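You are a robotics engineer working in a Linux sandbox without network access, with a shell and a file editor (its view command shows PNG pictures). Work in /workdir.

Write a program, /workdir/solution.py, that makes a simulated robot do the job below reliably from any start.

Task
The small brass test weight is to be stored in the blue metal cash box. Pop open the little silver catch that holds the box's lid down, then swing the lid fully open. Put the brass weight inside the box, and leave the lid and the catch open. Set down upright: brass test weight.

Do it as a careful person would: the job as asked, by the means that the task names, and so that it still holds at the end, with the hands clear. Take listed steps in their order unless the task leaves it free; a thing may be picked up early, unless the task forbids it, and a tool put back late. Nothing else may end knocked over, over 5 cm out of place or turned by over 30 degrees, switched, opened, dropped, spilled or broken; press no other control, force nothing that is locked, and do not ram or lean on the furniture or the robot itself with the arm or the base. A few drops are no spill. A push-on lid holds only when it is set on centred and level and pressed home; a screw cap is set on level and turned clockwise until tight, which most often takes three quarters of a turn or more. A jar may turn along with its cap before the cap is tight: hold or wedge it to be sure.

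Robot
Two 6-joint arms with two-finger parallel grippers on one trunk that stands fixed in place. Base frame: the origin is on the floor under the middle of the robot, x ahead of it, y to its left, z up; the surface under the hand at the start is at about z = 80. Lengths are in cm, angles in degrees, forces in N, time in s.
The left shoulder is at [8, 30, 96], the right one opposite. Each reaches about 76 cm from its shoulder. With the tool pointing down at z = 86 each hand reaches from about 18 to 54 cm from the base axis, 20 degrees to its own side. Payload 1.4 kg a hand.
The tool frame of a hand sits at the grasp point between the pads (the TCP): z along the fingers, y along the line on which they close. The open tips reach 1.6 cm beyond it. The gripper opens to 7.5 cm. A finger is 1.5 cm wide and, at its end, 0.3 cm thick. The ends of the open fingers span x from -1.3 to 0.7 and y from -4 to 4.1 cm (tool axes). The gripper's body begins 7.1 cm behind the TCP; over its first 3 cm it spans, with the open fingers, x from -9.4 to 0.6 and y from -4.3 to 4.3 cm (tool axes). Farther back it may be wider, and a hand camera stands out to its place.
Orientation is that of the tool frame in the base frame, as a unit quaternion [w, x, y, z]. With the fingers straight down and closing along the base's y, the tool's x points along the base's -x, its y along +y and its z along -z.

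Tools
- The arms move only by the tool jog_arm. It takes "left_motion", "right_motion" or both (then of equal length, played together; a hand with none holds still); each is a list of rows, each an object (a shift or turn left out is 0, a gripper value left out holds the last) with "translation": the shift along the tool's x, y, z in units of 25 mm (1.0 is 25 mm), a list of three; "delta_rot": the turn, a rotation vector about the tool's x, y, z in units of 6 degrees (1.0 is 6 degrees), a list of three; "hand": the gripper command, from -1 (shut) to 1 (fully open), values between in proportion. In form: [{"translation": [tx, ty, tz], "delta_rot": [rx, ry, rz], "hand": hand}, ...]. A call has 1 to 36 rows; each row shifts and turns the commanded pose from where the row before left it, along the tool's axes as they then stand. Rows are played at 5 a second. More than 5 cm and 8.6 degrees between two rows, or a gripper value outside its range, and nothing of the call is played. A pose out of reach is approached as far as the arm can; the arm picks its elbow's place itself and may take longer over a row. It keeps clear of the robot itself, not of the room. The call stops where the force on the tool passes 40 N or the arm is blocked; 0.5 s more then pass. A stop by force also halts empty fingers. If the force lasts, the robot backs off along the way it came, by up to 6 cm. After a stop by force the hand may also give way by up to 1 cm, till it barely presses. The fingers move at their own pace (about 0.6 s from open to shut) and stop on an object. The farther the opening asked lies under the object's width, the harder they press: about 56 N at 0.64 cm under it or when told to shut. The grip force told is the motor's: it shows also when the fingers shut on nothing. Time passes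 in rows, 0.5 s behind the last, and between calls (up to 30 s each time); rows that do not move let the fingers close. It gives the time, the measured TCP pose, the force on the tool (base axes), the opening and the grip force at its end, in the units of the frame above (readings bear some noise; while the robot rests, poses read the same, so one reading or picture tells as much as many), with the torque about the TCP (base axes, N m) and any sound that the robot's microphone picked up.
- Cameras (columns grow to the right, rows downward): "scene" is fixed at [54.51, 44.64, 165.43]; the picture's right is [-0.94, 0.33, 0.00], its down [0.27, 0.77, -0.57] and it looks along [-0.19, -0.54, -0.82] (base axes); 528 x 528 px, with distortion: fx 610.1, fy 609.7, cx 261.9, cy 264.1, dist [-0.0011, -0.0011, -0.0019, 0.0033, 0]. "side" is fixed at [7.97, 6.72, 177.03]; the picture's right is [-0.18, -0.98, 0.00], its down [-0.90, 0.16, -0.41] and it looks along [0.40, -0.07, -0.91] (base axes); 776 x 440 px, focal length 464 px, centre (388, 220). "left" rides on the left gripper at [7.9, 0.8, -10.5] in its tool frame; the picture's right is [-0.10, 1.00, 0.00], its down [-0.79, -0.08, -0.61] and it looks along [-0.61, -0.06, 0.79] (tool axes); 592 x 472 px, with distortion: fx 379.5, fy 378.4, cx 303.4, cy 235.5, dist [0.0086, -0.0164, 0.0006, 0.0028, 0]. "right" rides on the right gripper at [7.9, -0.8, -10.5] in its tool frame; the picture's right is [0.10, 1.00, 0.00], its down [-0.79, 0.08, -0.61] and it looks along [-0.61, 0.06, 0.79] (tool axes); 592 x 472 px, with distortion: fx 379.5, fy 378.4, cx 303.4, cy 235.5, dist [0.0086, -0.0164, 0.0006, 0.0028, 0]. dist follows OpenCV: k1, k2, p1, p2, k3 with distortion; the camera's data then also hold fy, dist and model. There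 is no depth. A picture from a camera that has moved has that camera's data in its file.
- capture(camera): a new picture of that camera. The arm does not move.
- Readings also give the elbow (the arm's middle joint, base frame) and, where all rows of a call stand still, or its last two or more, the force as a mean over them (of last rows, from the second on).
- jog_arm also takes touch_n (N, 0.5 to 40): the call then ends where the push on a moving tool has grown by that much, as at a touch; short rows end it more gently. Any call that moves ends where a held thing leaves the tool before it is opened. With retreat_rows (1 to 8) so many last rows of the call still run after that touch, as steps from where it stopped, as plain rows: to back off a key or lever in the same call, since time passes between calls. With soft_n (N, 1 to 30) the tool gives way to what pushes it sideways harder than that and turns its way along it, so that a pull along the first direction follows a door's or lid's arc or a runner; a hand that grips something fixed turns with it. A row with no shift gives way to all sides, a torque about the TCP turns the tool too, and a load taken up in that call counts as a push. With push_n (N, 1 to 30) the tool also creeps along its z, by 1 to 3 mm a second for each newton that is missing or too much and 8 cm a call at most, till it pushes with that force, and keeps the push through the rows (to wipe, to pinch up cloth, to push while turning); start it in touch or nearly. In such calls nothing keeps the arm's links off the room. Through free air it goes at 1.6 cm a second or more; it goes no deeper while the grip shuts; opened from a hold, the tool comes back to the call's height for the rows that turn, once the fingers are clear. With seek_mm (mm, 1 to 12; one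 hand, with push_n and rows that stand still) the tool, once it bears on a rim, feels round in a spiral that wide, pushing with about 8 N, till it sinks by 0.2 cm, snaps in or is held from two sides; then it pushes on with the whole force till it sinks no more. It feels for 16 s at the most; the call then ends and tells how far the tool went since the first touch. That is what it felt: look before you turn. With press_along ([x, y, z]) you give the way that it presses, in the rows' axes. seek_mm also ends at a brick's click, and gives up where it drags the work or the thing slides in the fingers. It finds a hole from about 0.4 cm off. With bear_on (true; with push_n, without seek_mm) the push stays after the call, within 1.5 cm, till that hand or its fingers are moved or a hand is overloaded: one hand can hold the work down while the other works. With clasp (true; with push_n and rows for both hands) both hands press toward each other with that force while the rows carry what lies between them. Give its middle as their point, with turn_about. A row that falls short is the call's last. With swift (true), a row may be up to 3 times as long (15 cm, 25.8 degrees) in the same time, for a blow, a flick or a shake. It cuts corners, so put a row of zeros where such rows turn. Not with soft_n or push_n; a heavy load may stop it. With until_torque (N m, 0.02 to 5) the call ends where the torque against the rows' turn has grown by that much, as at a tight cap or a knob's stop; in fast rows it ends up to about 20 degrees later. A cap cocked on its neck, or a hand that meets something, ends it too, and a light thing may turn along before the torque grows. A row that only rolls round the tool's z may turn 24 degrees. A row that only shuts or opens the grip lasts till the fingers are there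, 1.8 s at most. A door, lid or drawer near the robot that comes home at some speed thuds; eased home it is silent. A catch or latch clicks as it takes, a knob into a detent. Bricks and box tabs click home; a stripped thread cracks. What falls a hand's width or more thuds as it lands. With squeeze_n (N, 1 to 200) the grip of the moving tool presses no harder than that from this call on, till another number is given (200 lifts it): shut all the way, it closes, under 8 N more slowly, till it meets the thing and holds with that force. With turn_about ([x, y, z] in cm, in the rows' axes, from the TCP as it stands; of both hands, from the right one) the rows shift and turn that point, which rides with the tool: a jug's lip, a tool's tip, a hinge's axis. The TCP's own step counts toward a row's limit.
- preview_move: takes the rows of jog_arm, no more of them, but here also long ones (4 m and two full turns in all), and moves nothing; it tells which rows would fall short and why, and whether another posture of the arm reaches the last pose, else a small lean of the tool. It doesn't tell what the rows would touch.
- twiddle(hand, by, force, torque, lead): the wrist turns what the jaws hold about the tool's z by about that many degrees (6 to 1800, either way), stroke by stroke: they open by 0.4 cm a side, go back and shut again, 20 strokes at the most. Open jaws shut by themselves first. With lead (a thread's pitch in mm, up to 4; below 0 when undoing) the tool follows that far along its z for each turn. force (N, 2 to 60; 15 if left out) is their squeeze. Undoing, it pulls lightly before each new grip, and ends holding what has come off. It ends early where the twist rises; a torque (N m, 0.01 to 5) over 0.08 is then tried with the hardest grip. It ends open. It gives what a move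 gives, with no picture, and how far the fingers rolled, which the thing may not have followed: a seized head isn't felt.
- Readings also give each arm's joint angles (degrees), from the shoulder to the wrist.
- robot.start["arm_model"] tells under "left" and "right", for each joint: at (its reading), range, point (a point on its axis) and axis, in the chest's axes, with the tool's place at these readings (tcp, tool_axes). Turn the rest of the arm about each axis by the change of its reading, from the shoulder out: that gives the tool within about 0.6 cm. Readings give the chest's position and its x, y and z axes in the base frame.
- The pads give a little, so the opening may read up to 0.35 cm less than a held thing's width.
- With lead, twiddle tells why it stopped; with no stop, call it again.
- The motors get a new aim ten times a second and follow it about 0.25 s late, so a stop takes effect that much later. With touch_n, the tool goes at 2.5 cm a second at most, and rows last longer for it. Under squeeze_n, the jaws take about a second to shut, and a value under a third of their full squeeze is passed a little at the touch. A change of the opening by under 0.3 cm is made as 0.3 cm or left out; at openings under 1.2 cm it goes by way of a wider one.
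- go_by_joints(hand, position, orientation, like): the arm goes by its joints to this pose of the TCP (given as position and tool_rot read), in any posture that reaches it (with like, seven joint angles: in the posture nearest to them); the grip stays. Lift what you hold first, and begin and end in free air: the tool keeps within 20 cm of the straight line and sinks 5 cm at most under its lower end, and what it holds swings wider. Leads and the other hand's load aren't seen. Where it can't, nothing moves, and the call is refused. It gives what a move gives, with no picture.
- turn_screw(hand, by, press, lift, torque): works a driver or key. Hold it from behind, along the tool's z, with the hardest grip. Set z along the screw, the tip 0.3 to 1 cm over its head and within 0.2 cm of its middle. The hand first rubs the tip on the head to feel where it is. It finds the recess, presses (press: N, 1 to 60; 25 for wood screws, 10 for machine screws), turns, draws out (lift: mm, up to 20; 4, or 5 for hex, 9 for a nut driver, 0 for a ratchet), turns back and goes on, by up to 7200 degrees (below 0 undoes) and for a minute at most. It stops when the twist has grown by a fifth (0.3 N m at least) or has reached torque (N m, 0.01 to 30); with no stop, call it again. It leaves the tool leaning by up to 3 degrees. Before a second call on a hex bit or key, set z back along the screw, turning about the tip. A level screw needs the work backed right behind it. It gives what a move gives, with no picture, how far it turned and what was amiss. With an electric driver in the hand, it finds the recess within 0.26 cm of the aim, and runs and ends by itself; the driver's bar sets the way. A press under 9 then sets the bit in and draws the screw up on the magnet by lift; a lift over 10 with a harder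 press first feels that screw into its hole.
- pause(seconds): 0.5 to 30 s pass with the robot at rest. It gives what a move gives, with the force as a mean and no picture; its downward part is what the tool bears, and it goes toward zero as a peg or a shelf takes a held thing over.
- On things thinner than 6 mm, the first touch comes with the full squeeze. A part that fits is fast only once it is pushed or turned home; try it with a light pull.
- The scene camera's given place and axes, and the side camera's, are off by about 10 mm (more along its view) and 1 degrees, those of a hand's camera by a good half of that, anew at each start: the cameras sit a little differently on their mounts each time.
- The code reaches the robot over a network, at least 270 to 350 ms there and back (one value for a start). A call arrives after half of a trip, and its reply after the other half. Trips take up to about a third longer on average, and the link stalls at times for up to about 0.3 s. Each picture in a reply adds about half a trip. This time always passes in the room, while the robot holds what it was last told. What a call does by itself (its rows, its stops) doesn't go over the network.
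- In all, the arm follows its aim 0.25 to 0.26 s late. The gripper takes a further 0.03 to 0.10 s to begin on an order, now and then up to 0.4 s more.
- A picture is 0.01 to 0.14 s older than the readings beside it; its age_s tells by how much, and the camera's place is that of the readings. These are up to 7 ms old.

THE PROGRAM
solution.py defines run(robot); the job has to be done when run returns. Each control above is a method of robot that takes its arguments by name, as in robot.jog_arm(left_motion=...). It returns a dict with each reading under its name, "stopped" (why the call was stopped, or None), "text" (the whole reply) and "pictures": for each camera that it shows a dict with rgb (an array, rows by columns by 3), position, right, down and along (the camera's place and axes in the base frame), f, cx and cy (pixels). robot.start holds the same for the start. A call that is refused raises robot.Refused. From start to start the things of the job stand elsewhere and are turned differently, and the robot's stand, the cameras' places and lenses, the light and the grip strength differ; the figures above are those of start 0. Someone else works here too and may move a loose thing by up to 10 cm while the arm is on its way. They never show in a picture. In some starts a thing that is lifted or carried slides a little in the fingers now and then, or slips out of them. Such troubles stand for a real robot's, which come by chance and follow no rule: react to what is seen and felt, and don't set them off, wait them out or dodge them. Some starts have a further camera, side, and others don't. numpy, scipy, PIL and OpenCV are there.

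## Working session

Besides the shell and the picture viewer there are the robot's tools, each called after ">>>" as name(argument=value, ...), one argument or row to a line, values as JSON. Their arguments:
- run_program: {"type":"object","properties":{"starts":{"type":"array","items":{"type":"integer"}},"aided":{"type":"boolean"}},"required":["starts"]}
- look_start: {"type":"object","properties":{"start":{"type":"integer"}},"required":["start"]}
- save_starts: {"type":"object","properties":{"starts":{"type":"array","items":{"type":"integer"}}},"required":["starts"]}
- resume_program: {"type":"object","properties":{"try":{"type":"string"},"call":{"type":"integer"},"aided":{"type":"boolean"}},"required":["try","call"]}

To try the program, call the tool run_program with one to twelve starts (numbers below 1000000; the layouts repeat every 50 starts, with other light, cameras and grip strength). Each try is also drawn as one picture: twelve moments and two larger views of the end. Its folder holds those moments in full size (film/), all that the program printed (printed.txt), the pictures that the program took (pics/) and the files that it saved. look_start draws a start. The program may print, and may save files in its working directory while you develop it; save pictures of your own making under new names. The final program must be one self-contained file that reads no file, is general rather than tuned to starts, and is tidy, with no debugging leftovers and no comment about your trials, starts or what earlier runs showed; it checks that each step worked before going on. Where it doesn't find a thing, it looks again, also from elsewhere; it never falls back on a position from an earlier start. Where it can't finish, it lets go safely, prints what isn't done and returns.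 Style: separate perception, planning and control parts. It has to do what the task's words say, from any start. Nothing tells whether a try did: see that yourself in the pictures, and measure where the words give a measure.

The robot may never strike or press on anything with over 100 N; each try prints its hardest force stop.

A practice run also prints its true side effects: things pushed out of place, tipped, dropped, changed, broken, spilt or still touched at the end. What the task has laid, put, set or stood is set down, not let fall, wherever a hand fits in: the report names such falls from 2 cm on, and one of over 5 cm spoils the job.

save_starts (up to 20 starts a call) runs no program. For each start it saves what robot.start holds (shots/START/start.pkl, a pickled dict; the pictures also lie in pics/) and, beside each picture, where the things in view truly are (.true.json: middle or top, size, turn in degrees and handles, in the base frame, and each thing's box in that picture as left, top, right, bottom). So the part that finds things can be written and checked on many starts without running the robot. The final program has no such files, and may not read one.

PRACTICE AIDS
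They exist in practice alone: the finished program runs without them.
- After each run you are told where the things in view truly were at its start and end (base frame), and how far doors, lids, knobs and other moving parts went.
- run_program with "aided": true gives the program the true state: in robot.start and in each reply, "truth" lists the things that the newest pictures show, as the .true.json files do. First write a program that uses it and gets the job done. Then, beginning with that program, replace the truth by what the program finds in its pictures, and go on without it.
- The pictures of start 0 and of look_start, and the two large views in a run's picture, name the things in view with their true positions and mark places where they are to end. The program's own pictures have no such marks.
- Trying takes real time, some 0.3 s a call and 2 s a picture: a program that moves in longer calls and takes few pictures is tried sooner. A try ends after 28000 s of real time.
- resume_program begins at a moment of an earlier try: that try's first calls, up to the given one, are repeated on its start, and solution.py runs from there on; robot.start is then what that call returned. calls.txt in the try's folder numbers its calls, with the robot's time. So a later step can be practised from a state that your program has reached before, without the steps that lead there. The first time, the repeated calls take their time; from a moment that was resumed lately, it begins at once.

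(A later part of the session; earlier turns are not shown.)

```bash
cd /workdir && wc -l src/*.py && cat src/h_job.py
```

```text
   366 src/a_geometry.py
   725 src/b_perception.py
   199 src/c_planning.py
   118 src/d_catch.py
   257 src/e_lid.py
   267 src/f_weight.py
   188 src/g_control.py
   490 src/h_job.py
  2610 total


WEIGHT_SQUEEZE = 50
# Up to this tilt in the fingers, the weight rights itself as it is set down.
HARMLESS_TILT = 15.0


class Job:
    """The steps of the job. Each may be called again after a failure, and does only what is left to do."""

    def __init__(self, robot):
        self.robot, pictures = robot, robot.start["pictures"]
        self.tracker = Tracker({side: Arm(robot.start, side) for side in SIDES},
                               {name: camera_pose(picture) for name, picture in pictures.items() if name not in SIDES})
        self.hands = {side: Hand(robot, side, self.tracker) for side in SIDES}
        self.scene = Scene(self.tracker)
        self.planner = Planner(self.scene, self.hands)
        self.tries_left = {"stroke": 18, "swing": 6, "drag": 10, "transfer": 14}
        self.acquainted, self.set_down = set(), False

    def may_try(self, what):
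        self.tries_left[what] -= 1
        return self.tries_left[what] >= 0

    # ---- Moving about ----

    def travel(self, hand, goal):
        """Takes an arm to a joint vector on a free way."""
        route = self.planner.route(hand, goal)
        if route is None:
            raise Failed(f"there is no free way for the {hand.side} arm")
        carrying = hand.grasp is not None
        hand.follow(route, 2.5 if carrying else 3.5, carrying)

    def park(self, hand):
        if not hand.is_parked():
            self.travel(hand, hand.rest)

    def busy_hands(self):
        return [hand for hand in self.hands.values() if not hand.is_parked()]

    def use(self, side):
        """The hand of that side, empty, and with the other one out of its way."""
        self.unload()
        self.park(self.hands[SIDES[side == "left"]])
        return self.hands[side]

    def approach(self, hand, hover):
        """Takes a hand to a pose in the box's frame from the open, looking at the box from there and again on arrival.

        Returns the pose in the open, in the box's frame.
        """
        box = self.scene.box
        outside = stand_off(hand.arm, box @ hover, self.planner.space(hand.side), hand.width)
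        self.travel(hand, hand.arm.solve(outside)[0])
        self.confirm_box(hand, box)
        hand.move(self.scene.box @ hover)
        self.confirm_box(hand, box)
        return inverse(box) @ outside

    def back_off(self, hand):
        """Lets go of the box, or sees to the weight, and moves a hand a little into the open."""
        if hand.grasp is not None:
            hand.grip(0.0, WEIGHT_SQUEEZE)
            if hand.is_empty():
                hand.grasp, self.scene.may_lie = None, True
            else:
                self.mind_load(hand)
        if hand.grasp is None:
            hand.relax()
            if hand.opening < hand.width - 0.2:
                hand.grip(min(FULL_WIDTH, hand.width + 3.0))
        if hand.overstretched:
            hand.mend_elbow()
        free = stand_off(hand.arm, hand.pose, self.planner.space(hand.side), hand.width, hand.grasp is not None)
        if hand.grasp is None:
            hand.move(free)
        else:
            hand.work(through([hand.pose, free]), tolerance=0.5)

    # ---- Looking ----

    def view(self, name):
        """A new picture, with the robot masked out."""
        view = View(self.robot.capture(camera=name)["pictures"][name], name,
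                    self.hands[name].joints if name in self.hands else None)
        for hand in self.hands.values():
            if hand.side == name:
                view.cover_hand(self.tracker.mounts[name], hand.width)
            else:
                centres, radii = hand.arm.spheres(hand.joints, hand.width)
                view.cover_spheres(apply(inverse(self.scene.camera(view)), centres), radii + 1.0)
        return view

    def fixed_views(self):
        return [self.view(name) for name in self.tracker.fixed]

    def get_ready(self, hand):
        """Lifts a hand out of the way and finds where its camera sits."""
        start, outward = self.robot.start, np.sign(hand.pose[1, 3])
        views = [View(start["pictures"][hand.side], hand.side)]
        mount = inverse(read_pose(start, hand.side)) @ views[0].frame
        raised = shifted(read_pose(start, hand.side), 9.0 * Z)
        rest = pose(turn(Z, 25.0 * outward) @ turn(Y, -15.0) @ DOWN, (29.0, 42.0 * outward, 103.0))
        for target, pace in ((raised, 1.5), (rest, 3.5)):
            hand.move(target, pace)
            views.append(View(self.robot.capture(camera=hand.side)["pictures"][hand.side], hand.side))
        self.tracker.mounts[hand.side], hand.rest = calibrate_mount(views, mount, hand.width)[0], hand.joints

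    def look_at(self, hand, sight, near, loyalty):
        goal = self.planner.look(hand, sight, near, loyalty)
        if goal is None:
            raise Failed(f"the {hand.side} hand has no place to look from")
        self.travel(hand, goal)

    def survey_box(self, hand, near, loyalty=0.02, lids=None, doubt=(0.05, 0.05, 0.2)):
        """Looks at the whole box and its catch, from a posture like `near`. Returns the picture and the fit.

        If the box does not show as expected, what was learnt of this arm's errors is no longer trusted.
        """
        scene, box = self.scene, self.scene.box
        self.look_at(hand, box_sight(box, scene.lid, scene.catch), near, loyalty)
        view = self.view(hand.side)
        fit = scene.see_box(view, lids, doubt)
        if not fit.is_good() or scene.box[:3, 0] @ box[:3, 0] < 0:
            self.tracker.forget_arm(hand.side)
            self.acquainted.discard(hand.side)
            raise Failed("the box is not as expected")
        self.acquainted.add(hand.side)
        return view, fit

    def get_to_know(self, hand, near):
        """Has a hand look at the box if it has not done so yet, which tells the errors of its readings."""
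        if hand.side not in self.acquainted:
            self.survey_box(hand, hand.arm.solve(near)[0])

    def confirm_box(self, hand, box):
        """Looks at the box from where the hand is, to see that it is about at a pose."""
        self.scene.see_box(self.view(hand.side))
        if norm(apply(self.scene.box, BODY.corners()) - apply(box, BODY.corners())).max() > 2.0:
            raise Failed("the box has moved")

    def high_views(self):
        """Pictures of the counter that the parked hands take from high up."""
        views = []
        for hand in [hand for hand in self.hands.values() if hand.is_parked()]:
            resting, outward = hand.pose, np.sign(hand.pose[1, 3])
            high = shifted(resting, 9.0 * Z)
            hand.move(high, 3.5)
            for ahead, aside, yaw in ((32.0, 30.0, 0.0), (34.0, 16.0, -25.0), (46.0, 20.0, -45.0)):
                hand.move(pose(turn(Z, yaw * outward) @ turn(Y, -15.0) @ DOWN, (ahead, aside * outward, 113.0)), 3.5)
                views.append(self.view(hand.side))
            hand.follow(through([hand.pose, high, resting]))
        return views

    def search(self, find):
        """Offers pictures to a function that tells if it finds its thing: the fixed cameras', then also the hands'."""
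        return find(self.fixed_views()) or find(self.high_views() + self.fixed_views())

    def get_clear(self):
        """Gets the hands ready at the outset, and after a failure frees them and sees where the box is."""
        for hand in self.hands.values():
            if hand.rest is None:
                self.get_ready(hand)
        for hand in self.busy_hands():
            self.back_off(hand)
            self.scene.find_box(self.fixed_views())

    def take_stock(self):
        """Takes the free hands out of the way and finds the things anew."""
        scene = self.scene
        for hand in self.hands.values():
            if hand.grasp is None:
                self.park(hand)
        if not self.search(scene.find_box):
            raise Failed("the box was not found")
        if not scene.handled:
            scene.find_edge(self.fixed_views())
        if self.carrier() is None and not self.search(scene.find_weight):
            raise Failed("the weight was not found")

    # ---- The catch ----

    def push_catch(self, hand, stroke):
        """Makes a stroke and looks how far it has turned the catch."""
        scene, planner, before = self.scene, self.planner, self.scene.catch
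        outside = self.approach(hand, stroke.hover)
        box, scene.seen_catch = scene.box, None
        scene.note_touch()
        downward, failures = min(stroke.way[2], 0.0) ** 2, min(len(planner.failed_strokes), 3)
        give = 1.5 + 1.3 * downward + (0.25 + downward) * failures
        passed, _ = hand.push(box @ stroke.start, box[:3, :3] @ stroke.way, stroke.length + 0.15, give)
        scene.catch = planner.catch_model.follow(before, inverse(box) @ passed)
        hand.move(box @ stroke.hover, 1.0)
        hand.move(box @ outside)
        scene.read_catch(*self.survey_box(hand, hand.joints, doubt=(0.5, 0.5, 1.5)))
        planner.failed_strokes = planner.failed_strokes + [stroke] if scene.catch < before + 8 else []

    def is_catch_open(self):
        return self.scene.catch > (75 if len(self.planner.failed_strokes) < 2 else 69)

    def open_catch(self):
        scene, planner = self.scene, self.planner
        if not self.is_catch_open() and scene.lid < 1 and self.tries_left["stroke"] > 0:
            hand = self.use(self.place_box(planner.place_for_catch, 6))
            side = hand.side
            hand.grip(0.0, 15)
            hover = scene.box @ planner.stroke([side], scene.catch, scene.box).hover
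            scene.read_catch(*self.survey_box(hand, hand.arm.solve(hover)[0]))
            while not self.is_catch_open() and self.may_try("stroke"):
                stroke = planner.stroke([side], scene.catch, scene.box)
                if stroke.score < -20:
                    raise Failed("the catch is out of reach")
                self.push_catch(hand, stroke)
                if len(planner.failed_strokes) % 3 == 2 and not self.is_catch_open():
                    raise Failed("the catch does not follow")
        if scene.catch < 40 and scene.lid < 1:
            raise Failed("the catch does not open")

    # ---- The lid, and the box's place ----

    def swing(self, hand, swing, squeeze):
        """Moves the lid, or the whole box, in a planned way."""
        hand.grip(swing.opening, squeeze)
        self.approach(hand, swing.hover)
        box = self.scene.box
        self.scene.note_touch()
        hover, start = box @ swing.hover, box @ swing.legs[0][0]
        hand.settle(hover, 0.2, 3)
        if swing.opening:
            hand.move(start, 0.8)
            hand.settle(start, 0.2)
            hand.grip(0.0, squeeze)
            if not swing.held / 2 - 0.1 < hand.width < swing.held + 0.45:
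                raise Failed("the fingers have missed their hold on the box")
        else:
            way = (start - hover)[:3, 3]
            hand.push(hover, unit(way), norm(way), 0.9)
        for leg in swing.legs:
            hand.work(box @ leg, *((3.0, 1.2) if leg is swing.legs[-1] else (1.0, 0.5)))
        hand.relax()
        hand.grip(swing.opening)
        hand.move(box @ swing.leave)

    def drag_box(self, move):
        """Slides the box toward a pose in its present frame and sees where it gets to. Returns whether it was tried."""
        scene, drag = self.scene, self.planner.drag(SIDES, move)
        if drag is None or not self.may_try("drag"):
            return False
        hand = self.use(drag.side)
        self.get_to_know(hand, scene.box @ drag.hover)
        drag = self.planner.drag([hand.side], move) or drag
        self.swing(hand, drag, 45)
        scene.note_drag(drag.slide())
        self.survey_box(hand, hand.joints, doubt=(1.2, 1.2, 5.0))
        self.take_stock()
        return True

    def place_box(self, choose, reserve):
        """Slides the box till `choose` is content, but keeps some drags in reserve. Returns the chosen side."""
        while True:
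            move, side = choose()
            if move is None or self.tries_left["drag"] <= reserve or not self.drag_box(move):
                return side

    def is_lid_open(self):
        return self.scene.lid >= (LID_OPEN if len(self.planner.tried_swings) < 3 else 100.0)

    def open_lid(self):
        scene, planner = self.scene, self.planner
        while not self.is_lid_open() and self.may_try("swing"):
            side = self.place_box(planner.place_for_lid, 3) if scene.lid < 1 else planner.swing(SIDES, scene.box).side
            hand = self.use(side)
            self.get_to_know(hand, pose(DOWN, at(scene.box, TAB.middle)))
            swing = planner.swing([side], scene.box)
            if swing.score > -20:
                planner.tried_swings.append(swing)
                self.swing(hand, swing, 15)
                scene.lid = LID_OPEN
                self.survey_box(hand, hand.joints, 0.004, LID_ANGLES, (0.7, 0.7, 2.0))
            if scene.lid < 1:
                scene.read_catch(*self.survey_box(hand, hand.joints))
                raise Failed("the lid has stayed shut")
            if self.is_lid_open():
                self.take_stock()
        if scene.lid < 84:
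            raise Failed("the lid does not open")

    def restore_box(self):
        """Slides the open box part of the way back if it has strayed far from its home."""
        while not self.scene.is_near_home(4.0, 26.0) and self.drag_box(blend(np.eye(4), self.scene.home, 0.45)):
            pass

    # ---- The weight ----

    def carrier(self):
        return next((hand for hand in self.hands.values() if hand.grasp is not None), None)

    def spot_weight(self, hand, tolerance):
        """Finds the weight anew, from a better place if the hand does not see it whole and as expected."""
        scene, view = self.scene, self.view(hand.side)
        seen = scene.see_weight(view)
        if (seen is None or not is_like(seen, scene.weight, tolerance)
                or share_in_picture(view, inverse(scene.camera(view)) @ seen) < 0.9):
            self.look_at(hand, weight_sight([T for T in (scene.weight, seen) if T is not None]), hand.joints, 0.004)
            seen = scene.see_weight(self.view(hand.side), 25.0)
        scene.weight = seen
        if seen is None:
            raise Failed("the weight is not where it was")

    def close_on_weight(self, hand, target, width):
        """Shuts the fingers at a pose; if they end wider or narrower than they should, once more, higher or lower."""
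        for _ in range(2):
            hand.follow(through([hand.pose, target]), 1.2)
            hand.settle(target, 0.2, 4)
            hand.grip(0.0, WEIGHT_SQUEEZE)
            if abs(hand.width - width) < 0.5:
                return
            target = shifted(hand.pose, 0.7 * np.sign(hand.width - width) * Z)
            hand.grip(FULL_WIDTH)
        raise Failed("the weight was missed")

    def pick_up(self, hand, hold):
        """Grasps the weight, looking at it on the way down, and lifts it. Returns False if a new plan is needed."""
        scene, clearance = self.scene, self.planner.clearance(hand, hold.path)

        def fitted_path(expected, shortfall):
            path = rest_change(hold.rest, scene.weight) @ hold.path
            fits = is_like(scene.weight, expected, 3.0) and hand.can_reach(path, shortfall)
            return path if fits and self.planner.clearance(hand, path) > min(clearance, 0.8) - 0.5 else None

        hand.grip(FULL_WIDTH)
        self.travel(hand, hand.arm.solve(hold.path[-1])[0])
        above = hand.joints
        if BODY.moved(scene.box).distance(at(hold.rest, WEIGHT_CORE)) < 9.0:
            self.confirm_box(hand, scene.box)
        self.spot_weight(hand, 3.0)
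        path = fitted_path(hold.rest, 1.5)
        if path is None:
            return False
        if norm(hand.joints - above) > 1.0:
            self.travel(hand, above)
        hand.follow(through([hand.pose] + list(path[-2:0:-1])), 1.2)
        seen, expected = scene.see_weight(self.view(hand.side)), scene.weight
        scene.weight = expected if seen is None else seen
        path = fitted_path(expected, 0.5)
        if path is None:
            return False
        self.close_on_weight(hand, path[0], grasp_width(hold.grasp))
        hand.grasp, scene.weight, scene.may_lie, self.set_down = hold.grasp, None, False, False
        self.lift(hand, path)
        return True

    def lift(self, hand, path):
        """Takes the weight up a hold's path, or straight up where that path leads toward the counter's edge."""
        scene, plumb = self.scene, self.planner.plumb_path(hand)
        if plumb is not None and path[-1, 0, 3] < scene.edge + 12.0 and not is_in_box(hand.load, scene.box):
            path = plumb
        hand.work(through(path[:2]), 1.5, 0.8)
        hand.work(through(path[1:]), 4.0, 1.5, 0.5)

    def release(self, hand, path):
        """Takes the weight down the last of a hold's path till the ground bears it, lets go, and looks how it rests."""
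        scene = self.scene
        scene.note_touch()
        _, left = hand.push(path[1], -Z, CLEAR_OF_REST + 2.5, 1.3)
        if not 0.3 < left < 7.0:
            raise Failed("the weight has not met the ground where it should")
        hand.relax()
        if hand.is_empty():
            raise Failed("the weight has slipped out of the fingers")
        scene.weight, hand.grasp = path[0] @ inverse(hand.grasp), None
        scene.may_lie, self.set_down = scene.weight[2, 2] < 0.9, True
        hand.grip(FULL_WIDTH)
        hand.follow(through([hand.pose] + list(path[1:])), 1.2)
        self.spot_weight(hand, 1.5)

    def mind_load(self, hand):
        """Looks how the weight sits in the fingers, and returns whether it is still held as before.

        If it has all but slid out, it is set down right below where that can be done.
        """
        if hand.is_empty():
            raise Failed("the weight has slipped out of the fingers")
        before, guesses = hand.grasp, slid_grasps(hand.grasp, hand.load, hand.width)
        grasp, match = find_load(self.view(hand.side), self.tracker.mounts[hand.side], guesses)
        grasp = grasp if match > 0.72 else guesses[0]
        if grasp[2, :3] @ before[2, :3] > math.cos(math.radians(HARMLESS_TILT)):
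            grasp = holding(before[:3, :3], at(inverse(grasp), WEIGHT_CORE), WEIGHT_CORE)
            if norm((grasp - before)[:3, 3]) < 1.0:
                return True
        hand.grasp = grasp
        path = self.planner.plumb_path(hand)
        if path is not None and is_by_knob(grasp) and not is_by_knob(before):
            hand.work(through([hand.pose, path[1]]), 3.0, 1.0, 0.35)
            self.release(hand, path)
        return False

    def put_down(self, hand, hold):
        """Carries the weight over its place and sets it down. Gives that place up if the weight has slid."""
        scene, box, path = self.scene, self.scene.box, hold.path
        if not self.mind_load(hand):
            return
        scene.note_touch()
        self.travel(hand, hand.arm.solve(path[-1])[0])
        hand.work(path[-1:], tolerance=0.4)
        if is_in_box(hold.rest, box):
            self.confirm_box(hand, box)
            path = scene.box @ inverse(box) @ path
        if self.mind_load(hand) and hand.can_reach(path, 0.5):
            hand.work(through(path[:0:-1]), 3.0, 1.0, 0.35)
            self.release(hand, path)

    def unload(self):
        """Puts the weight down if a hand holds it."""
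        for _ in range(4):
            hand = self.carrier()
            place = hand and self.planner.place_for_load(hand)
            if not place:
                break
            self.put_down(hand, place)
        if self.carrier():
            raise Failed("there is no place for the weight")

    def is_stored(self):
        weight = self.scene.weight
        return self.set_down and weight is not None and weight[2, 2] > 0.9 and is_in_box(weight, self.scene.box)

    def next_transfer(self):
        """The holds for the weight's next move. If there seem to be none, the nearer hand first has a closer look."""
        holds = self.planner.transfer()
        if holds is None:
            self.spot_weight(self.use("left" if self.scene.weight[1, 3] > 0 else "right"), 0.0)
            holds = self.planner.transfer()
        if holds is None:
            raise Failed("there is no way to move the weight")
        return holds

    def store_weight(self):
        self.unload()
        while not self.is_stored():
            if not self.may_try("transfer"):
                raise Failed("the weight does not get into the box")
            pick, place = self.next_transfer()
            hand = self.use(pick.side)
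            self.get_to_know(hand, place.path[-1])
            if self.pick_up(hand, pick):
                self.put_down(hand, place)
                self.unload()

    # ---- The whole job ----

    def finish(self):
        """Puts down what is still held and takes the hands away."""
        self.unload()
        for hand in self.hands.values():
            self.park(hand)

    def check_lid(self):
        """Sees from afar that the lid has stayed open."""
        if self.scene.find_box(self.fixed_views()) and not self.is_lid_open() and self.tries_left["swing"] > 0:
            raise Failed("the lid is no longer fully open")

    def left_undone(self):
        checks = {"the catch is not fully open": self.scene.catch > 69, "the lid is not fully open": self.is_lid_open(),
                  "the weight is not set down in the box": self.is_stored(),
                  "the box is out of place": self.scene.is_near_home(5.0, 30.0)}
        return [text for text, done in checks.items() if not done]


def attempt(robot, steps):
    """Runs some steps in their order. Returns whether all went through."""
    try:
        for step in steps:
            step()
        return True
    except (Failed, robot.Refused) as trouble:
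        print(f"A step failed: {trouble}.")
        return False


def run(robot):
    job = Job(robot)
    steps = (job.get_clear, job.take_stock, job.open_catch, job.open_lid, job.restore_box, job.store_weight, job.finish,
             job.check_lid, job.restore_box)
    if not any(attempt(robot, steps) for _ in range(16)) and job.scene.edge is not None:
        for hand in job.busy_hands():
            attempt(robot, [lambda: job.back_off(hand)])
        attempt(robot, [job.finish])
    print("; ".join(job.left_undone()) or "The weight stands in the open box.")
```

```bash
cd /workdir && sed -n 118,175p runs/032_start175/calls.txt && ls runs/032_start175/pics | head -70 | tr '\n' ' ' && ls runs/032_start175/film
```

```text
118 211.8 s jog_arm
119 212.2 s capture
120 226.8 s jog_arm
121 229.5 s jog_arm
122 229.8 s capture
123 232.2 s jog_arm
124 232.5 s capture
125 234.6 s jog_arm
126 235.7 s jog_arm
127 236.7 s jog_arm
128 237.8 s jog_arm
129 238.8 s jog_arm
130 239.8 s jog_arm
131 240.9 s jog_arm
132 242.0 s jog_arm
133 243.4 s jog_arm
134 244.8 s jog_arm
135 246.0 s jog_arm
136 247.0 s jog_arm
137 248.0 s jog_arm
138 249.4 s jog_arm
139 250.6 s jog_arm
140 251.9 s jog_arm
141 254.7 s jog_arm
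142 255.0 s capture
143 263.7 s jog_arm
144 264.1 s capture
145 264.6 s capture
146 277.8 s capture
147 278.3 s capture
148 289.3 s jog_arm
149 289.7 s capture
150 291.5 s jog_arm
151 300.5 s jog_arm
152 304.0 s jog_arm
153 304.3 s capture
154 306.0 s jog_arm
155 306.2 s capture
156 311.0 s jog_arm
157 320.0 s jog_arm
158 321.9 s jog_arm
159 322.2 s capture
160 324.9 s jog_arm
161 325.2 s capture
162 326.9 s jog_arm
163 329.1 s jog_arm
164 330.4 s jog_arm
165 332.2 s jog_arm
166 333.4 s jog_arm
167 334.4 s jog_arm
168 335.7 s jog_arm
169 338.1 s jog_arm
170 339.3 s jog_arm
171 340.6 s jog_arm
172 342.2 s jog_arm
173 342.6 s capture
174 343.0 s capture
175 361.2 s jog_arm
000_left.json 000_left.png 000_right.json 000_right.png 000_scene.json 000_scene.png 000_side.json 000_side.png 002_left.json 002_left.png 005_left.json 005_left.png 007_right.json 007_right.png 010_right.json 010_right.png 011_scene.json 011_scene.png 012_side.json 012_side.png 013_scene.json 013_scene.png 014_side.json 014_side.png 015_scene.json 015_scene.png 016_side.json 016_side.png 019_right.json 019_right.png 022_right.json 022_right.png 025_right.json 025_right.png 043_right.json 043_right.png 046_scene.json 046_scene.png 047_side.json 047_side.png 048_scene.json 048_scene.png 049_side.json 049_side.png 054_right.json 054_right.png 057_right.json 057_right.png 059_right.json 059_right.png 083_right.json 083_right.png 086_right.json 086_right.png 088_right.json 088_right.png 111_right.json 111_right.png 115_right.json 115_right.png 117_right.json 117_right.png 143_right.json 143_right.png 147_right.json 147_right.png 149_right.json 149_right.png 169_right.json 169_right.png 00_0s.png
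01_147s.png
02_488s.png
03_650s.png
04_803s.png
05_932s.png
06_1040s.png
07_1156s.png
08_1200s.png
09_1240s.png
10_1300s.png
11_1350s.png
```

```bash
cd /workdir && cat src/c_planning.py src/f_weight.py
```

```text
# ======================================================================================
# Planning
# ======================================================================================

CHEST = Block((-12, -42, 70), (14, 42, 88))
DOWN = np.diag([-1.0, 1.0, -1.0])
HOPELESS = -1000.0


def attitude(numbers):
    """Tool rotations from a tilt away from straight down (two numbers) and a roll."""
    numbers = np.asarray(numbers, float)
    return rotation(numbers[..., :3] * (1, 1, 0)) @ DOWN @ turn(Z, numbers[..., 2])


def reward(slack, plenty):
    """0 for plenty of slack, -1 for none, and steeply less where slack is missing."""
    share = np.minimum(np.asarray(slack, float) / plenty, 1.0)
    return np.where(share > 0, -(1 - share) ** 2, -1 + 20 * share)


def best_of(plans):
    return max((plan for plan in plans if plan), key=lambda plan: plan.score, default=None)


def reachable_first(room, judge, limit=600, rank=None):
    """Scores from a costly judge, which only gets the indices of some candidates that are within reach."""
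    scores = HOPELESS + room
    chosen = np.flatnonzero(room > 0)
    chosen = (chosen if rank is None else chosen[np.argsort(rank[chosen])])[:limit]
    if len(chosen):
        scores[chosen] = np.maximum(in_batches(judge, chosen, 50), HOPELESS / 2)
    return scores


class Space:
    """What an arm has to keep clear of: the counter, some blocks, and the other arm's spheres."""

    def __init__(self, blocks, spheres=None):
        self.blocks, self.spheres = tuple(blocks), spheres

    def plus(self, blocks):
        return Space(self.blocks + tuple(blocks), self.spheres)

    def distance(self, points, counter=True):
        gaps = points[..., 2] - TABLE if counter else np.inf
        for block in self.blocks + (CHEST,):
            gaps = np.minimum(gaps, block.distance(points))
        if self.spheres is not None:
            centres, radii = self.spheres
            flat = points.reshape(-1, 3)
            near = np.flatnonzero(((flat > centres.min(0) - 14) & (flat < centres.max(0) + 14)).all(-1))
            apart = np.full(len(flat), 8.0)
            apart[near] = in_batches(lambda part: (cdist(part, centres) - radii).min(-1, initial=8.0), flat[near], 2000)
            gaps = np.minimum(gaps, apart.reshape(gaps.shape))
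        return gaps

    def gaps(self, arm, q, width):
        """Clearance of the fingers, and of the rest of the arm."""
        centres, radii = arm.spheres(q, width)
        return split_gaps(self.distance(centres), radii)


def split_gaps(distances, radii):
    fingers = int((radii == 0).sum())
    return distances[..., :fingers].min(-1), (distances[..., fingers:] - radii[fingers:]).min(-1)


def box_obstacles(lid, catch):
    """The box's parts, with its thin walls made thicker toward the outside; with no lid angle, the lid is left out."""
    walls = tuple(Block(wall.low - 1.2 * (wall.high < 0) * (1, 1, 0), wall.high + 1.2 * (wall.low > 0) * (1, 1, 0))
                  for wall in WALLS)
    parts = [block.moved(catch_frame(catch)) for block in (HOOK_ARM, HOOK_BAR, WING)]
    if lid is not None:
        parts += [block.moved(lid_frame(lid)) for block in (LID, TAB)]
    return tuple(parts) + (walls if lid is not None and lid > 60 else (BODY,))


def stand_off(arm, T, space, width, upward=False):
    """The pose that is farthest in the open of those a little way from T, or of those steeply above it."""
    shifts = 4.5 * unit(scatter(200, (-1, 1), (-1, 1), (2, 3) if upward else (-0.2, 1)))
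    poses = shifted(T, shifts[:, None] * np.array([[0.15], [0.4], [0.7], [1.0]]))
    q, room = arm.solve(poses)
    gaps = np.minimum(*space.gaps(arm, q, width))
    return poses[(gaps[:, -1] + 3 * np.minimum(gaps.min(-1), 1.0) + np.minimum(room.min(-1), 3.0)).argmax(), -1]


def plan_route(arm, start, goal, space, width, load=None, margin=3.0):
    """Tool poses on a smooth, free way between two joint vectors, or None.

    `load` holds points on what is carried, in the tool's frame.
    """
    def curve(bends, count):
        t = np.linspace(0, 1, count)[:, None]
        bends = bends.reshape(-1, 2, 1, 6)
        return start + t * (goal - start) + 4 * t * (1 - t) * ((1 - t) * bends[:, 0] + t * bends[:, 1])

    def clearance(q):
        gaps = np.minimum(*space.gaps(arm, q, width))
        if load is not None:
            gaps = np.minimum(gaps, space.distance(apply(arm.tool(q), load)).min(-1))
        return gaps

    first, last = clearance(np.array([start, goal]))

    def rate(bends, count):
        q = curve(bends, count)
        steps = norm(np.diff(arm.tool(q)[..., :3, 3], axis=-2)) + 0.05 * norm(np.diff(q, axis=-2))
        gone = np.c_[np.zeros(len(q)), np.cumsum(steps, -1)]
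        need = np.minimum(margin, np.minimum(first + 0.25 * gone, last + 0.25 * (gone[:, -1:] - gone)))
        room = np.minimum(q - arm.limits[:, 0], arm.limits[:, 1] - q).min(-1)
        room = np.minimum(room, 0.3 * (q[..., 2] - arm.straight))
        room = room - np.minimum(2.0, np.minimum(room[:, :1], room[:, -1:]))
        return np.minimum(np.minimum(clearance(q) - need, room).min(-1), 0.0), gone[:, -1]

    def judge(bends):
        missing, length = rate(bends, 22)
        return 40 * missing - length

    bends = np.zeros(12)
    if rate(bends, 60)[0][0] < -0.1:
        spread = np.tile([25.0, 35.0, 30.0, 35.0, 30.0, 20.0], 2)
        random = np.random.default_rng(2)
        seeds = (np.tile(random.normal(size=(300, 6)), 2) + 0.5 * random.normal(size=(300, 12))) * spread
        bends, _ = evolve(lambda crowd: in_batches(judge, crowd, 20), seeds * random.uniform(0.2, 1.0, (300, 1)),
                          0.4 * spread, rounds=7, size=70)
    missing, length = rate(bends, 80)
    if missing[0] < -0.4 * margin:
        return None
    return arm.tool(curve(bends, max(2, math.ceil(length[0] / 0.7)))[0, 1:])


class Sight:
    """Points to look at, the best distance for it, and a function that rates places of the camera."""

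    def __init__(self, points, distance, merit=lambda eyes: 0.0):
        self.points, self.distance, self.merit = points, distance, merit


def box_sight(box, lid, catch):
    """The whole box, from where the angle of its catch shows while it is shut, and else that of its lid."""
    catch = apply(catch_frame(catch), [(0.5, -8.7, 8.8), (-1.2, -8.9, 8.8), (0, -10.4, 6.1), (0, -10.4, 3.5)])
    rim = np.r_[grid((-12, -6, 6, 12), (-8,), (8.2,)), grid((-12, 12), (-3, 8), (8.2,))]
    if lid < 1:
        return Sight(apply(box, np.r_[rim, [(0, 8, 8.2)], catch]), 24.0,
                     lambda eyes: 1.2 * catch_aspect(apply(inverse(box), eyes)))
    top = apply(lid_frame(lid), grid((-12.2, 0, 12.2), (-8.2,), (7.8,)))
    return Sight(apply(box, np.r_[rim, top, catch[:2]]), 34.0, lambda eyes: 2.0 * np.minimum(
        norm(np.cross(unit(apply(inverse(box), eyes) - top[1]), lid_frame(lid)[:3, 2])), 0.75))


def weight_sight(weights):
    """Poses of the weight from as steeply above as may be: from aslant it looks alike whether it stands or lies."""
    points = apply(np.array(weights), WEIGHT.corners()).reshape(-1, 3)
    return Sight(points, 24.0, lambda eyes: 3.0 * unit(eyes - points.mean(0))[:, 2])


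def in_sight(lens, cameras, points, hiders):
    """For camera poses (n) and points (m): whether each shows, clear of the picture's edge and the fingers."""
    pixels = lens.project(points, inverse(cameras))
    seen = lens.shows(pixels) & ((pixels > 25) & (pixels < lens.size - 25)).all(-1)
    for block in hiders:
        seen &= ~block.hides(cameras[:, None, :3, 3], points)
    return seen


def plan_look(arm, lens, mount, sight, hiders, near, loyalty, space, width, margin=4.0):
    """Joints from which the hand camera has a good view of a sight, or None.

    Each degree by which the joints differ from `near` costs `loyalty`; seeing all points is worth 6.
    """
    points, distance, middle = sight.points, sight.distance, sight.points.mean(0)

    def cameras_of(numbers):
        R = attitude(numbers) @ mount[:3, :3]
        ray = unit(np.c_[numbers[:, 4:6], np.ones(len(numbers))])
        return holding(R, ray * numbers[:, 3:4], middle)

    def judge(numbers):
        cameras = cameras_of(numbers)
        q, room = arm.solve(cameras @ inverse(mount))
        change = norm((q - near) * (1, 1, 1, 1, 1, 0.6))

        def score(chosen):
            seen = in_sight(lens, cameras[chosen], points, hiders).mean(-1)
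            gaps = np.minimum(*space.gaps(arm, q[chosen], width))
            steep = np.minimum(unit(cameras[chosen, :3, 3] - middle)[:, 2], 0.6)
            return (6 * seen + reward(gaps - margin, 2.0) + 0.5 * reward(room[chosen] - 3, 10.0) + 1.5 * steep
                    - 4 * np.log(np.maximum(numbers[chosen, 3], 1) / distance) ** 2 - loyalty * change[chosen]
                    + sight.merit(cameras[chosen, :3, 3]))
        return reachable_first(room, score, rank=change * loyalty + np.arange(len(room)) % 7 / 3)

    seeds = scatter(20000, (-85, 85), (-95, 60), (-180, 180),
                    (0.8 * distance, 1.6 * distance), (-0.4, 0.4), (-0.45, 0.1))
    numbers, _ = evolve(judge, seeds, np.array([12, 12, 20, 4, 0.12, 0.12]))
    q, room = arm.solve(cameras_of(numbers[None])[0] @ inverse(mount))
    return q if room > 1 and min(space.gaps(arm, q, width)) > margin - 1 else None


# ---- The weight ----

BODY_PITCHES, KNOB_PITCHES = np.arange(-132.0, 133.0, 6.0), np.arange(-66.0, -47.0, 3.0)
# Poses of the tool in the weight's frame: with the pads on its body, or on its knob for the longest reach.
GRASPS = np.r_[holding(DOWN @ turn(Y, BODY_PITCHES), (-0.45, 0.0, 0.15), WEIGHT_CORE),
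               holding(DOWN @ turn(Y, KNOB_PITCHES), (0.15, 0.0, 0.7), (0.0, 0.0, 5.8))]
WEIGHT_HULL = np.r_[WeightMatcher.PARTS[0][:36:2], WeightMatcher.PARTS[2][-18::6]]
# How high the weight is lifted straight up at first, and in all on the counter and in the box.
CLEAR_OF_REST, COUNTER_RISE, BOX_RISE = 2.5, 7.0, 10.2
TRANSFER_COST, KNOB_COST, EDGE_COST = 1.8, 2.2, 0.5


def is_by_knob(grasps):
    return grasps[..., 2, 3] > 4.5


def grasp_width(grasp):
    return 2.4 if is_by_knob(grasp) else 2 * WEIGHT_RADIUS


def slid_grasps(grasp, load, width):
    """What a grasp may have become as the load slid down, the likeliest first. The width tells body from knob."""
    if width > 3.1:
        return shifted(grasp, np.outer((0.0, 1.2, 2.4, 3.6), load[2, :3]))
    return (grasp if is_by_knob(grasp) else shifted(grasp, (5.0 - at(grasp, TIP)[2]) * Z))[None]


class Hold:
    """How a hand meets the resting weight: `path` leads from the grasp straight up and then into the open."""

    def __init__(self, side, grasp, rest, path, score):
        self.side, self.grasp, self.rest, self.path, self.score = side, grasp, rest, path, score


def hold_paths(arm, tools, slant, lean, rise, shares):
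    """Paths that lift the tools, then go back along them by `slant` and lean them outward."""
    shares = np.asarray(shares)
    heights = np.r_[0.0, CLEAR_OF_REST + (rise - CLEAR_OF_REST) * shares]
    shares = np.r_[0.0, shares][:, None]
    back = -tools[:, :3, 2] * (1, 1, 0) * slant[:, None] * (rise - CLEAR_OF_REST)
    axes = unit(np.cross(tools[:, :3, 3] - arm.base, Z)) * lean[:, None]
    return pose(rotation(axes[:, None] * shares) @ tools[:, None, :3, :3],
                tools[:, None, :3, 3] + heights[:, None] * Z + back[:, None] * shares)


def plan_holds(arm, space, rests, in_box, grasps=GRASPS, effort=400):
    """For each of the grasps, the best hold at any of the weight's poses at rest, or None."""
    random = np.random.default_rng(3)
    count = 40 * effort
    rest, grasp = random.integers(len(rests), size=count), random.integers(len(grasps), size=count)
    upright = rests[rest, 2, 2] > 0.5
    spin = np.where(upright, random.uniform(0, 360, count), 180.0 * random.integers(2, size=count))
    tools = rests[rest] @ pose(turn(Z, spin)) @ grasps[grasp]
    usable = np.flatnonzero((tools[:, 2, 2] < -0.4) & (upright | ~is_by_knob(grasps[grasp])))
    usable = usable[arm.solve(tools[usable])[1] > 2][:3 * effort]
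    rest, grasp, tools = rest[usable], grasp[usable], tools[usable]
    if in_box:
        rise, (slant, lean) = BOX_RISE, (random.uniform(-0.4, 1, (2, len(tools))).clip(0) * [[0.9], [22.0]])
    else:
        rise, slant, lean = COUNTER_RISE, np.full(len(tools), 1.5), np.zeros(len(tools))
    holds = [None] * len(grasps)
    if not len(tools):
        return holds
    paths = hold_paths(arm, tools, slant, lean, rise, (0.0, 0.5, 1.0) if in_box else (0.0, 1.0))
    q, room = arm.solve(paths)

    def score(chosen):
        fingers, others = space.gaps(arm, q[chosen], FULL_WIDTH)
        carried = space.distance(apply(paths[chosen] @ inverse(grasps[grasp[chosen]])[:, None], WEIGHT_HULL), False)
        return (2 * reward(room[chosen].min(-1) - 2, 8.0) + 2 * reward(others.min(-1) - 0.8, 2.2)
                + 2 * reward(fingers.min(-1) - 0.2, 1.1) + 2 * reward(carried.min((-1, -2)) - 0.6, 1.6)
                - 0.6 * (1 + tools[chosen, 2, 2]) - 0.01 * lean[chosen] - 0.2 * slant[chosen] * in_box
                - KNOB_COST * is_by_knob(grasps[grasp[chosen]])
                - 0.04 * in_box * norm(rests[rest[chosen], :3, 3] - rests[:, :3, 3].mean(0)))

    scores = reachable_first(room.min(-1) - 2, score, effort)
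    for index in np.argsort(scores):
        if scores[index] > -20:
            holds[grasp[index]] = Hold(arm.side, grasps[grasp[index]], rests[rest[index]], paths[index], scores[index])
    return holds


def spots_in_box(box):
    """Poses of the weight all over the box's floor."""
    return box @ standing(grid(np.arange(-9.0, 9.1, 0.5), np.arange(-5.0, 5.1, 0.5), (FLOOR,)))


def spots_on_counter(box, edge, space):
    """Free places on the counter on both sides of the box, well behind its edge."""
    spots = grid(edge + np.array([6.0, 12.0, 19.0]), box[1, 3] + np.arange(-22.0, 42.0, 4.5), (TABLE,))
    free = np.minimum(space.distance(spots + 3.0 * Z, False), BODY.moved(box).distance(spots + 3.0 * Z))
    return spots[(free > 5.5) & (spots[:, 1] > -36.0)]


def plan_transfer(arms, spaces, weight, box, edge):
    """The first pair of holds, to pick the weight up and to put it down, on its best way into the box; or None.

    Where no hand can do it in one go, the weight is set down on the counter and grasped anew.
    """
    def table(rests, in_box, effort):
        return [hold for side in SIDES for hold in plan_holds(arms[side], spaces[side], rests, in_box, effort=effort)]

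    def scores(holds):
        return np.array([HOPELESS if hold is None else hold.score for hold in holds])

    picks = table(weight[None], is_in_box(weight, box), 700)
    puts = table(spots_in_box(box), True, 3000)
    worth = scores(puts)
    if (scores(picks) + worth).max() < -TRANSFER_COST - 0.6:
        spots = spots_on_counter(box, edge, spaces[SIDES[0]])
        rests = list(standing(spots))
        if weight[2, 2] < 0.5:
            rests += [lying(spot, way) for spot in spots[spots[:, 0] > edge + 10][::3] for way in range(0, 360, 45)]
        relays = [table(rest[None], False, 130) for rest in rests]
        for _ in range(3):
            for relay, rest in zip(relays, rests):
                cost = TRANSFER_COST + EDGE_COST * (rest[0, 3] < edge + 8)
                onward = scores(relay) + (scores(relay) + worth).max() - cost
                puts = [hold if new > old else put for hold, put, new, old in zip(relay, puts, onward, worth)]
                worth = np.maximum(worth, onward)
    best = (scores(picks) + worth).argmax()
    return (picks[best], puts[best]) if picks[best] and puts[best] else None


# ---- Choosing among hands, ways and places ----

class Planner:
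    """Makes the plans for the scene as it is known, and the hands as they stand."""

    HARDEST_ANGLE = 52.0
    DRAG_COST = 1.3
    # Pulls and turns that keep the box near its home, then some that have to be undone, each with its cost.
    DETOURS = ((2.0, 20.0, DRAG_COST), (4.0, 45.0, 2.0), (4.0, 70.0, 2.4))

    def __init__(self, scene, hands):
        self.scene, self.hands, self.catch_model = scene, hands, CatchModel()
        self.failed_strokes, self.tried_swings = [], []

    def space(self, side, box=None, parts=None, weight=True):
        """The obstacles for one arm: maybe with the box elsewhere, with other parts of it, or without the weight."""
        scene, other = self.scene, self.hands[SIDES[side == "left"]]
        box = scene.box if box is None else box
        blocks = [block.moved(box) for block in parts or box_obstacles(scene.lid, scene.catch)]
        if weight and scene.weight is not None:
            blocks.append(WEIGHT.moved(scene.weight))
        centres, radii = other.arm.spheres(other.rest if self.hands[side].is_parked() else other.joints, FULL_WIDTH)
        keep = (radii > 0) | (np.arange(len(radii)) % 6 == 0)
        return Space(blocks + shop_blocks(scene.edge, box), (centres[keep], radii[keep] + 2.0))

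    def route(self, hand, goal):
        load = None if hand.grasp is None else apply(inverse(hand.grasp), WEIGHT_HULL)
        for margin in (3.5, 2.0):
            route = plan_route(hand.arm, hand.joints, goal, self.space(hand.side), hand.width, load, margin)
            if route is not None:
                return route
        return None

    def clearance(self, hand, path):
        """How near the open hand gets to anything but the counter and the weight on a path, up to 1 cm."""
        centres, radii = hand.arm.spheres(hand.arm.solve(path)[0], FULL_WIDTH)
        return min((self.space(hand.side, weight=False).distance(centres, False) - radii).min(), 1.0)

    def look(self, hand, sight, near, loyalty):
        hiders = [block.moved(self.scene.box).grown(-0.15) for block in solid_parts(self.scene.lid)]
        return plan_look(hand.arm, hand.lens(), self.scene.tracker.mounts[hand.side], sight, hiders, near, loyalty,
                         self.space(hand.side), hand.width)

    def stroke(self, sides, angle, box):
        return best_of(plan_stroke(self.catch_model, self.hands[side].arm, box, angle, self.space(side, box),
                                   self.hands[side].joints, self.failed_strokes) for side in sides)

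    def swing(self, sides, box):
        lid, lidless, found = self.scene.lid, box_obstacles(None, self.scene.catch), []
        for side in sides:
            arm, joints, space = self.hands[side].arm, self.hands[side].joints, self.space(side, box, lidless)
            found += [plan_pinch(arm, box, swinging(lid), space, joints),
                      plan_shove(arm, box, lid, space, joints) if lid > 10
                      else plan_prise(arm, box, max(self.scene.catch, 60.0), space, joints)]
        for swing in filter(None, found):
            again = sum((tried.side, tried.held) == (swing.side, swing.held) for tried in self.tried_swings)
            swing.score -= 1.5 * again if lid < 1 else 1.5 * (swing.held > 0)
        return best_of(found)

    def drag(self, sides, move):
        """How to slide the box toward a pose in its present frame, by a push or by its shut lid's tab; or None."""
        scene, found = self.scene, []
        for hand in map(self.hands.get, sides):
            space = self.space(hand.side)
            found.append(plan_nudge(hand.arm, scene.box, move, scene.lid, scene.catch, space, hand.joints))
            if scene.lid < 1:
                space = self.space(hand.side, parts=box_obstacles(None, scene.catch))
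                found.append(plan_pinch(hand.arm, scene.box, sliding(move), space, hand.joints))
        return best_of(drag for drag in filter(None, found) if drag.score > -12)

    def places(self, pull, spins):
        """Poses of the box that are drawn toward the robot and turned from its home, on a way clear of the weight."""
        def clears_weight(goal):
            boxes = blend(scene.box, goal, np.linspace(0.2, 1, 5))
            return BODY.distance(at(inverse(boxes) @ scene.weight, WEIGHT_CORE)).min() > 4

        scene = self.scene
        home = scene.box @ scene.home
        shift = pull * unit(min((hand.arm.base - home[:3, 3] for hand in self.hands.values()), key=norm) * (1, 1, 0))
        shift[0] = min(0.0, max(shift[0], scene.edge + 7.5 - home[0, 3]))
        goals = [shifted(home @ pose(turn(Z, spin)), shift) for spin in spins]
        return [goal for goal in goals if scene.weight is None or clears_weight(goal)]

    def best_place(self, rate, best, offers):
        """The move of the box, or None, and the side that are worth the most.

        `best` holds (worth, move, side) so far, `offers` hold (pose, cost), and `rate` gives (worth, side) of a pose.
        """
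        for goal, cost in offers:
            drag = self.drag(SIDES, inverse(self.scene.box) @ goal) if best[0] < -1.1 - cost else None
            if drag:
                worth, side = rate(self.scene.box @ drag.slide())
                best = max(best, (worth - cost + 0.5 * drag.score, drag.slide(), side), key=lambda entry: entry[0])
        return best[1:]

    def place_for_catch(self):
        """How to move the box for its catch to be within reach (None: not at all), and the side for the catch."""
        def rate(box):
            stroke = self.stroke(SIDES, max(self.scene.catch, self.HARDEST_ANGLE), box)
            return stroke.score, stroke.side

        worth, side = rate(self.scene.box)
        offers = [(goal, cost) for pull, spin, cost in self.DETOURS for goal in self.places(pull, (-spin, spin))]
        return self.best_place(rate, (worth, None, side), offers)

    def place_for_lid(self):
        """How to move the box to be near its home, with its lid and floor within reach, and the side for the lid."""
        def rate(box):
            swing, opened = self.swing(SIDES, box), box_obstacles(LID_OPEN, self.scene.catch)
            hold = best_of(hold for side, hand in self.hands.items() for hold in plan_holds(
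                hand.arm, self.space(side, box, opened, False), spots_in_box(box), True, effort=1000))
            return swing.score + (hold.score if hold else -20.0), swing.side

        worth, side = rate(self.scene.box) if self.scene.is_near_home(3.2, 25.0) else (HOPELESS, SIDES[0])
        pull, spin, cost = self.DETOURS[0]
        offers = [(goal, cost) for goal in self.places(pull, (0.0, -spin, spin))]
        return self.best_place(rate, (worth, None, side), offers)

    def transfer(self):
        arms = {side: hand.arm for side, hand in self.hands.items()}
        spaces = {side: self.space(side, weight=False) for side in SIDES}
        return plan_transfer(arms, spaces, self.scene.weight, self.scene.box, self.scene.edge)

    def plumb_path(self, hand):
        """A hold's path straight up from the ground under the held weight, or None where that is not free."""
        hull = apply(hand.load, WEIGHT_HULL)
        shifts = np.outer(TABLE - hull[:, 2].min() + np.array([0.0, CLEAR_OF_REST, COUNTER_RISE]), Z)
        path = shifted(hand.pose, shifts)
        gap = min(self.clearance(hand, path), self.space(hand.side).distance(hull + shifts[:, None], False).min())
        return path if gap > 0.8 and hull[:, 0].min() > self.scene.edge and hand.can_reach(path, 0.5) else None

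    def place_for_load(self, hand):
        """The best hold to put the carried weight down: in the box, or else on the counter; or None."""
        box, space = self.scene.box, self.space(hand.side)
        spots = spots_on_counter(box, self.scene.edge, space)
        for rests, in_box, least in ((spots_in_box(box), True, -3.5), (standing(spots), False, -20),
                                     (np.concatenate([lying(spots, way) for way in range(0, 360, 45)]), False, -20)):
            hold = plan_holds(hand.arm, space, rests, in_box, hand.grasp[None], 600)[0]
            if hold and hold.score > least - KNOB_COST * is_by_knob(hand.grasp):
                return hold
        return None
```

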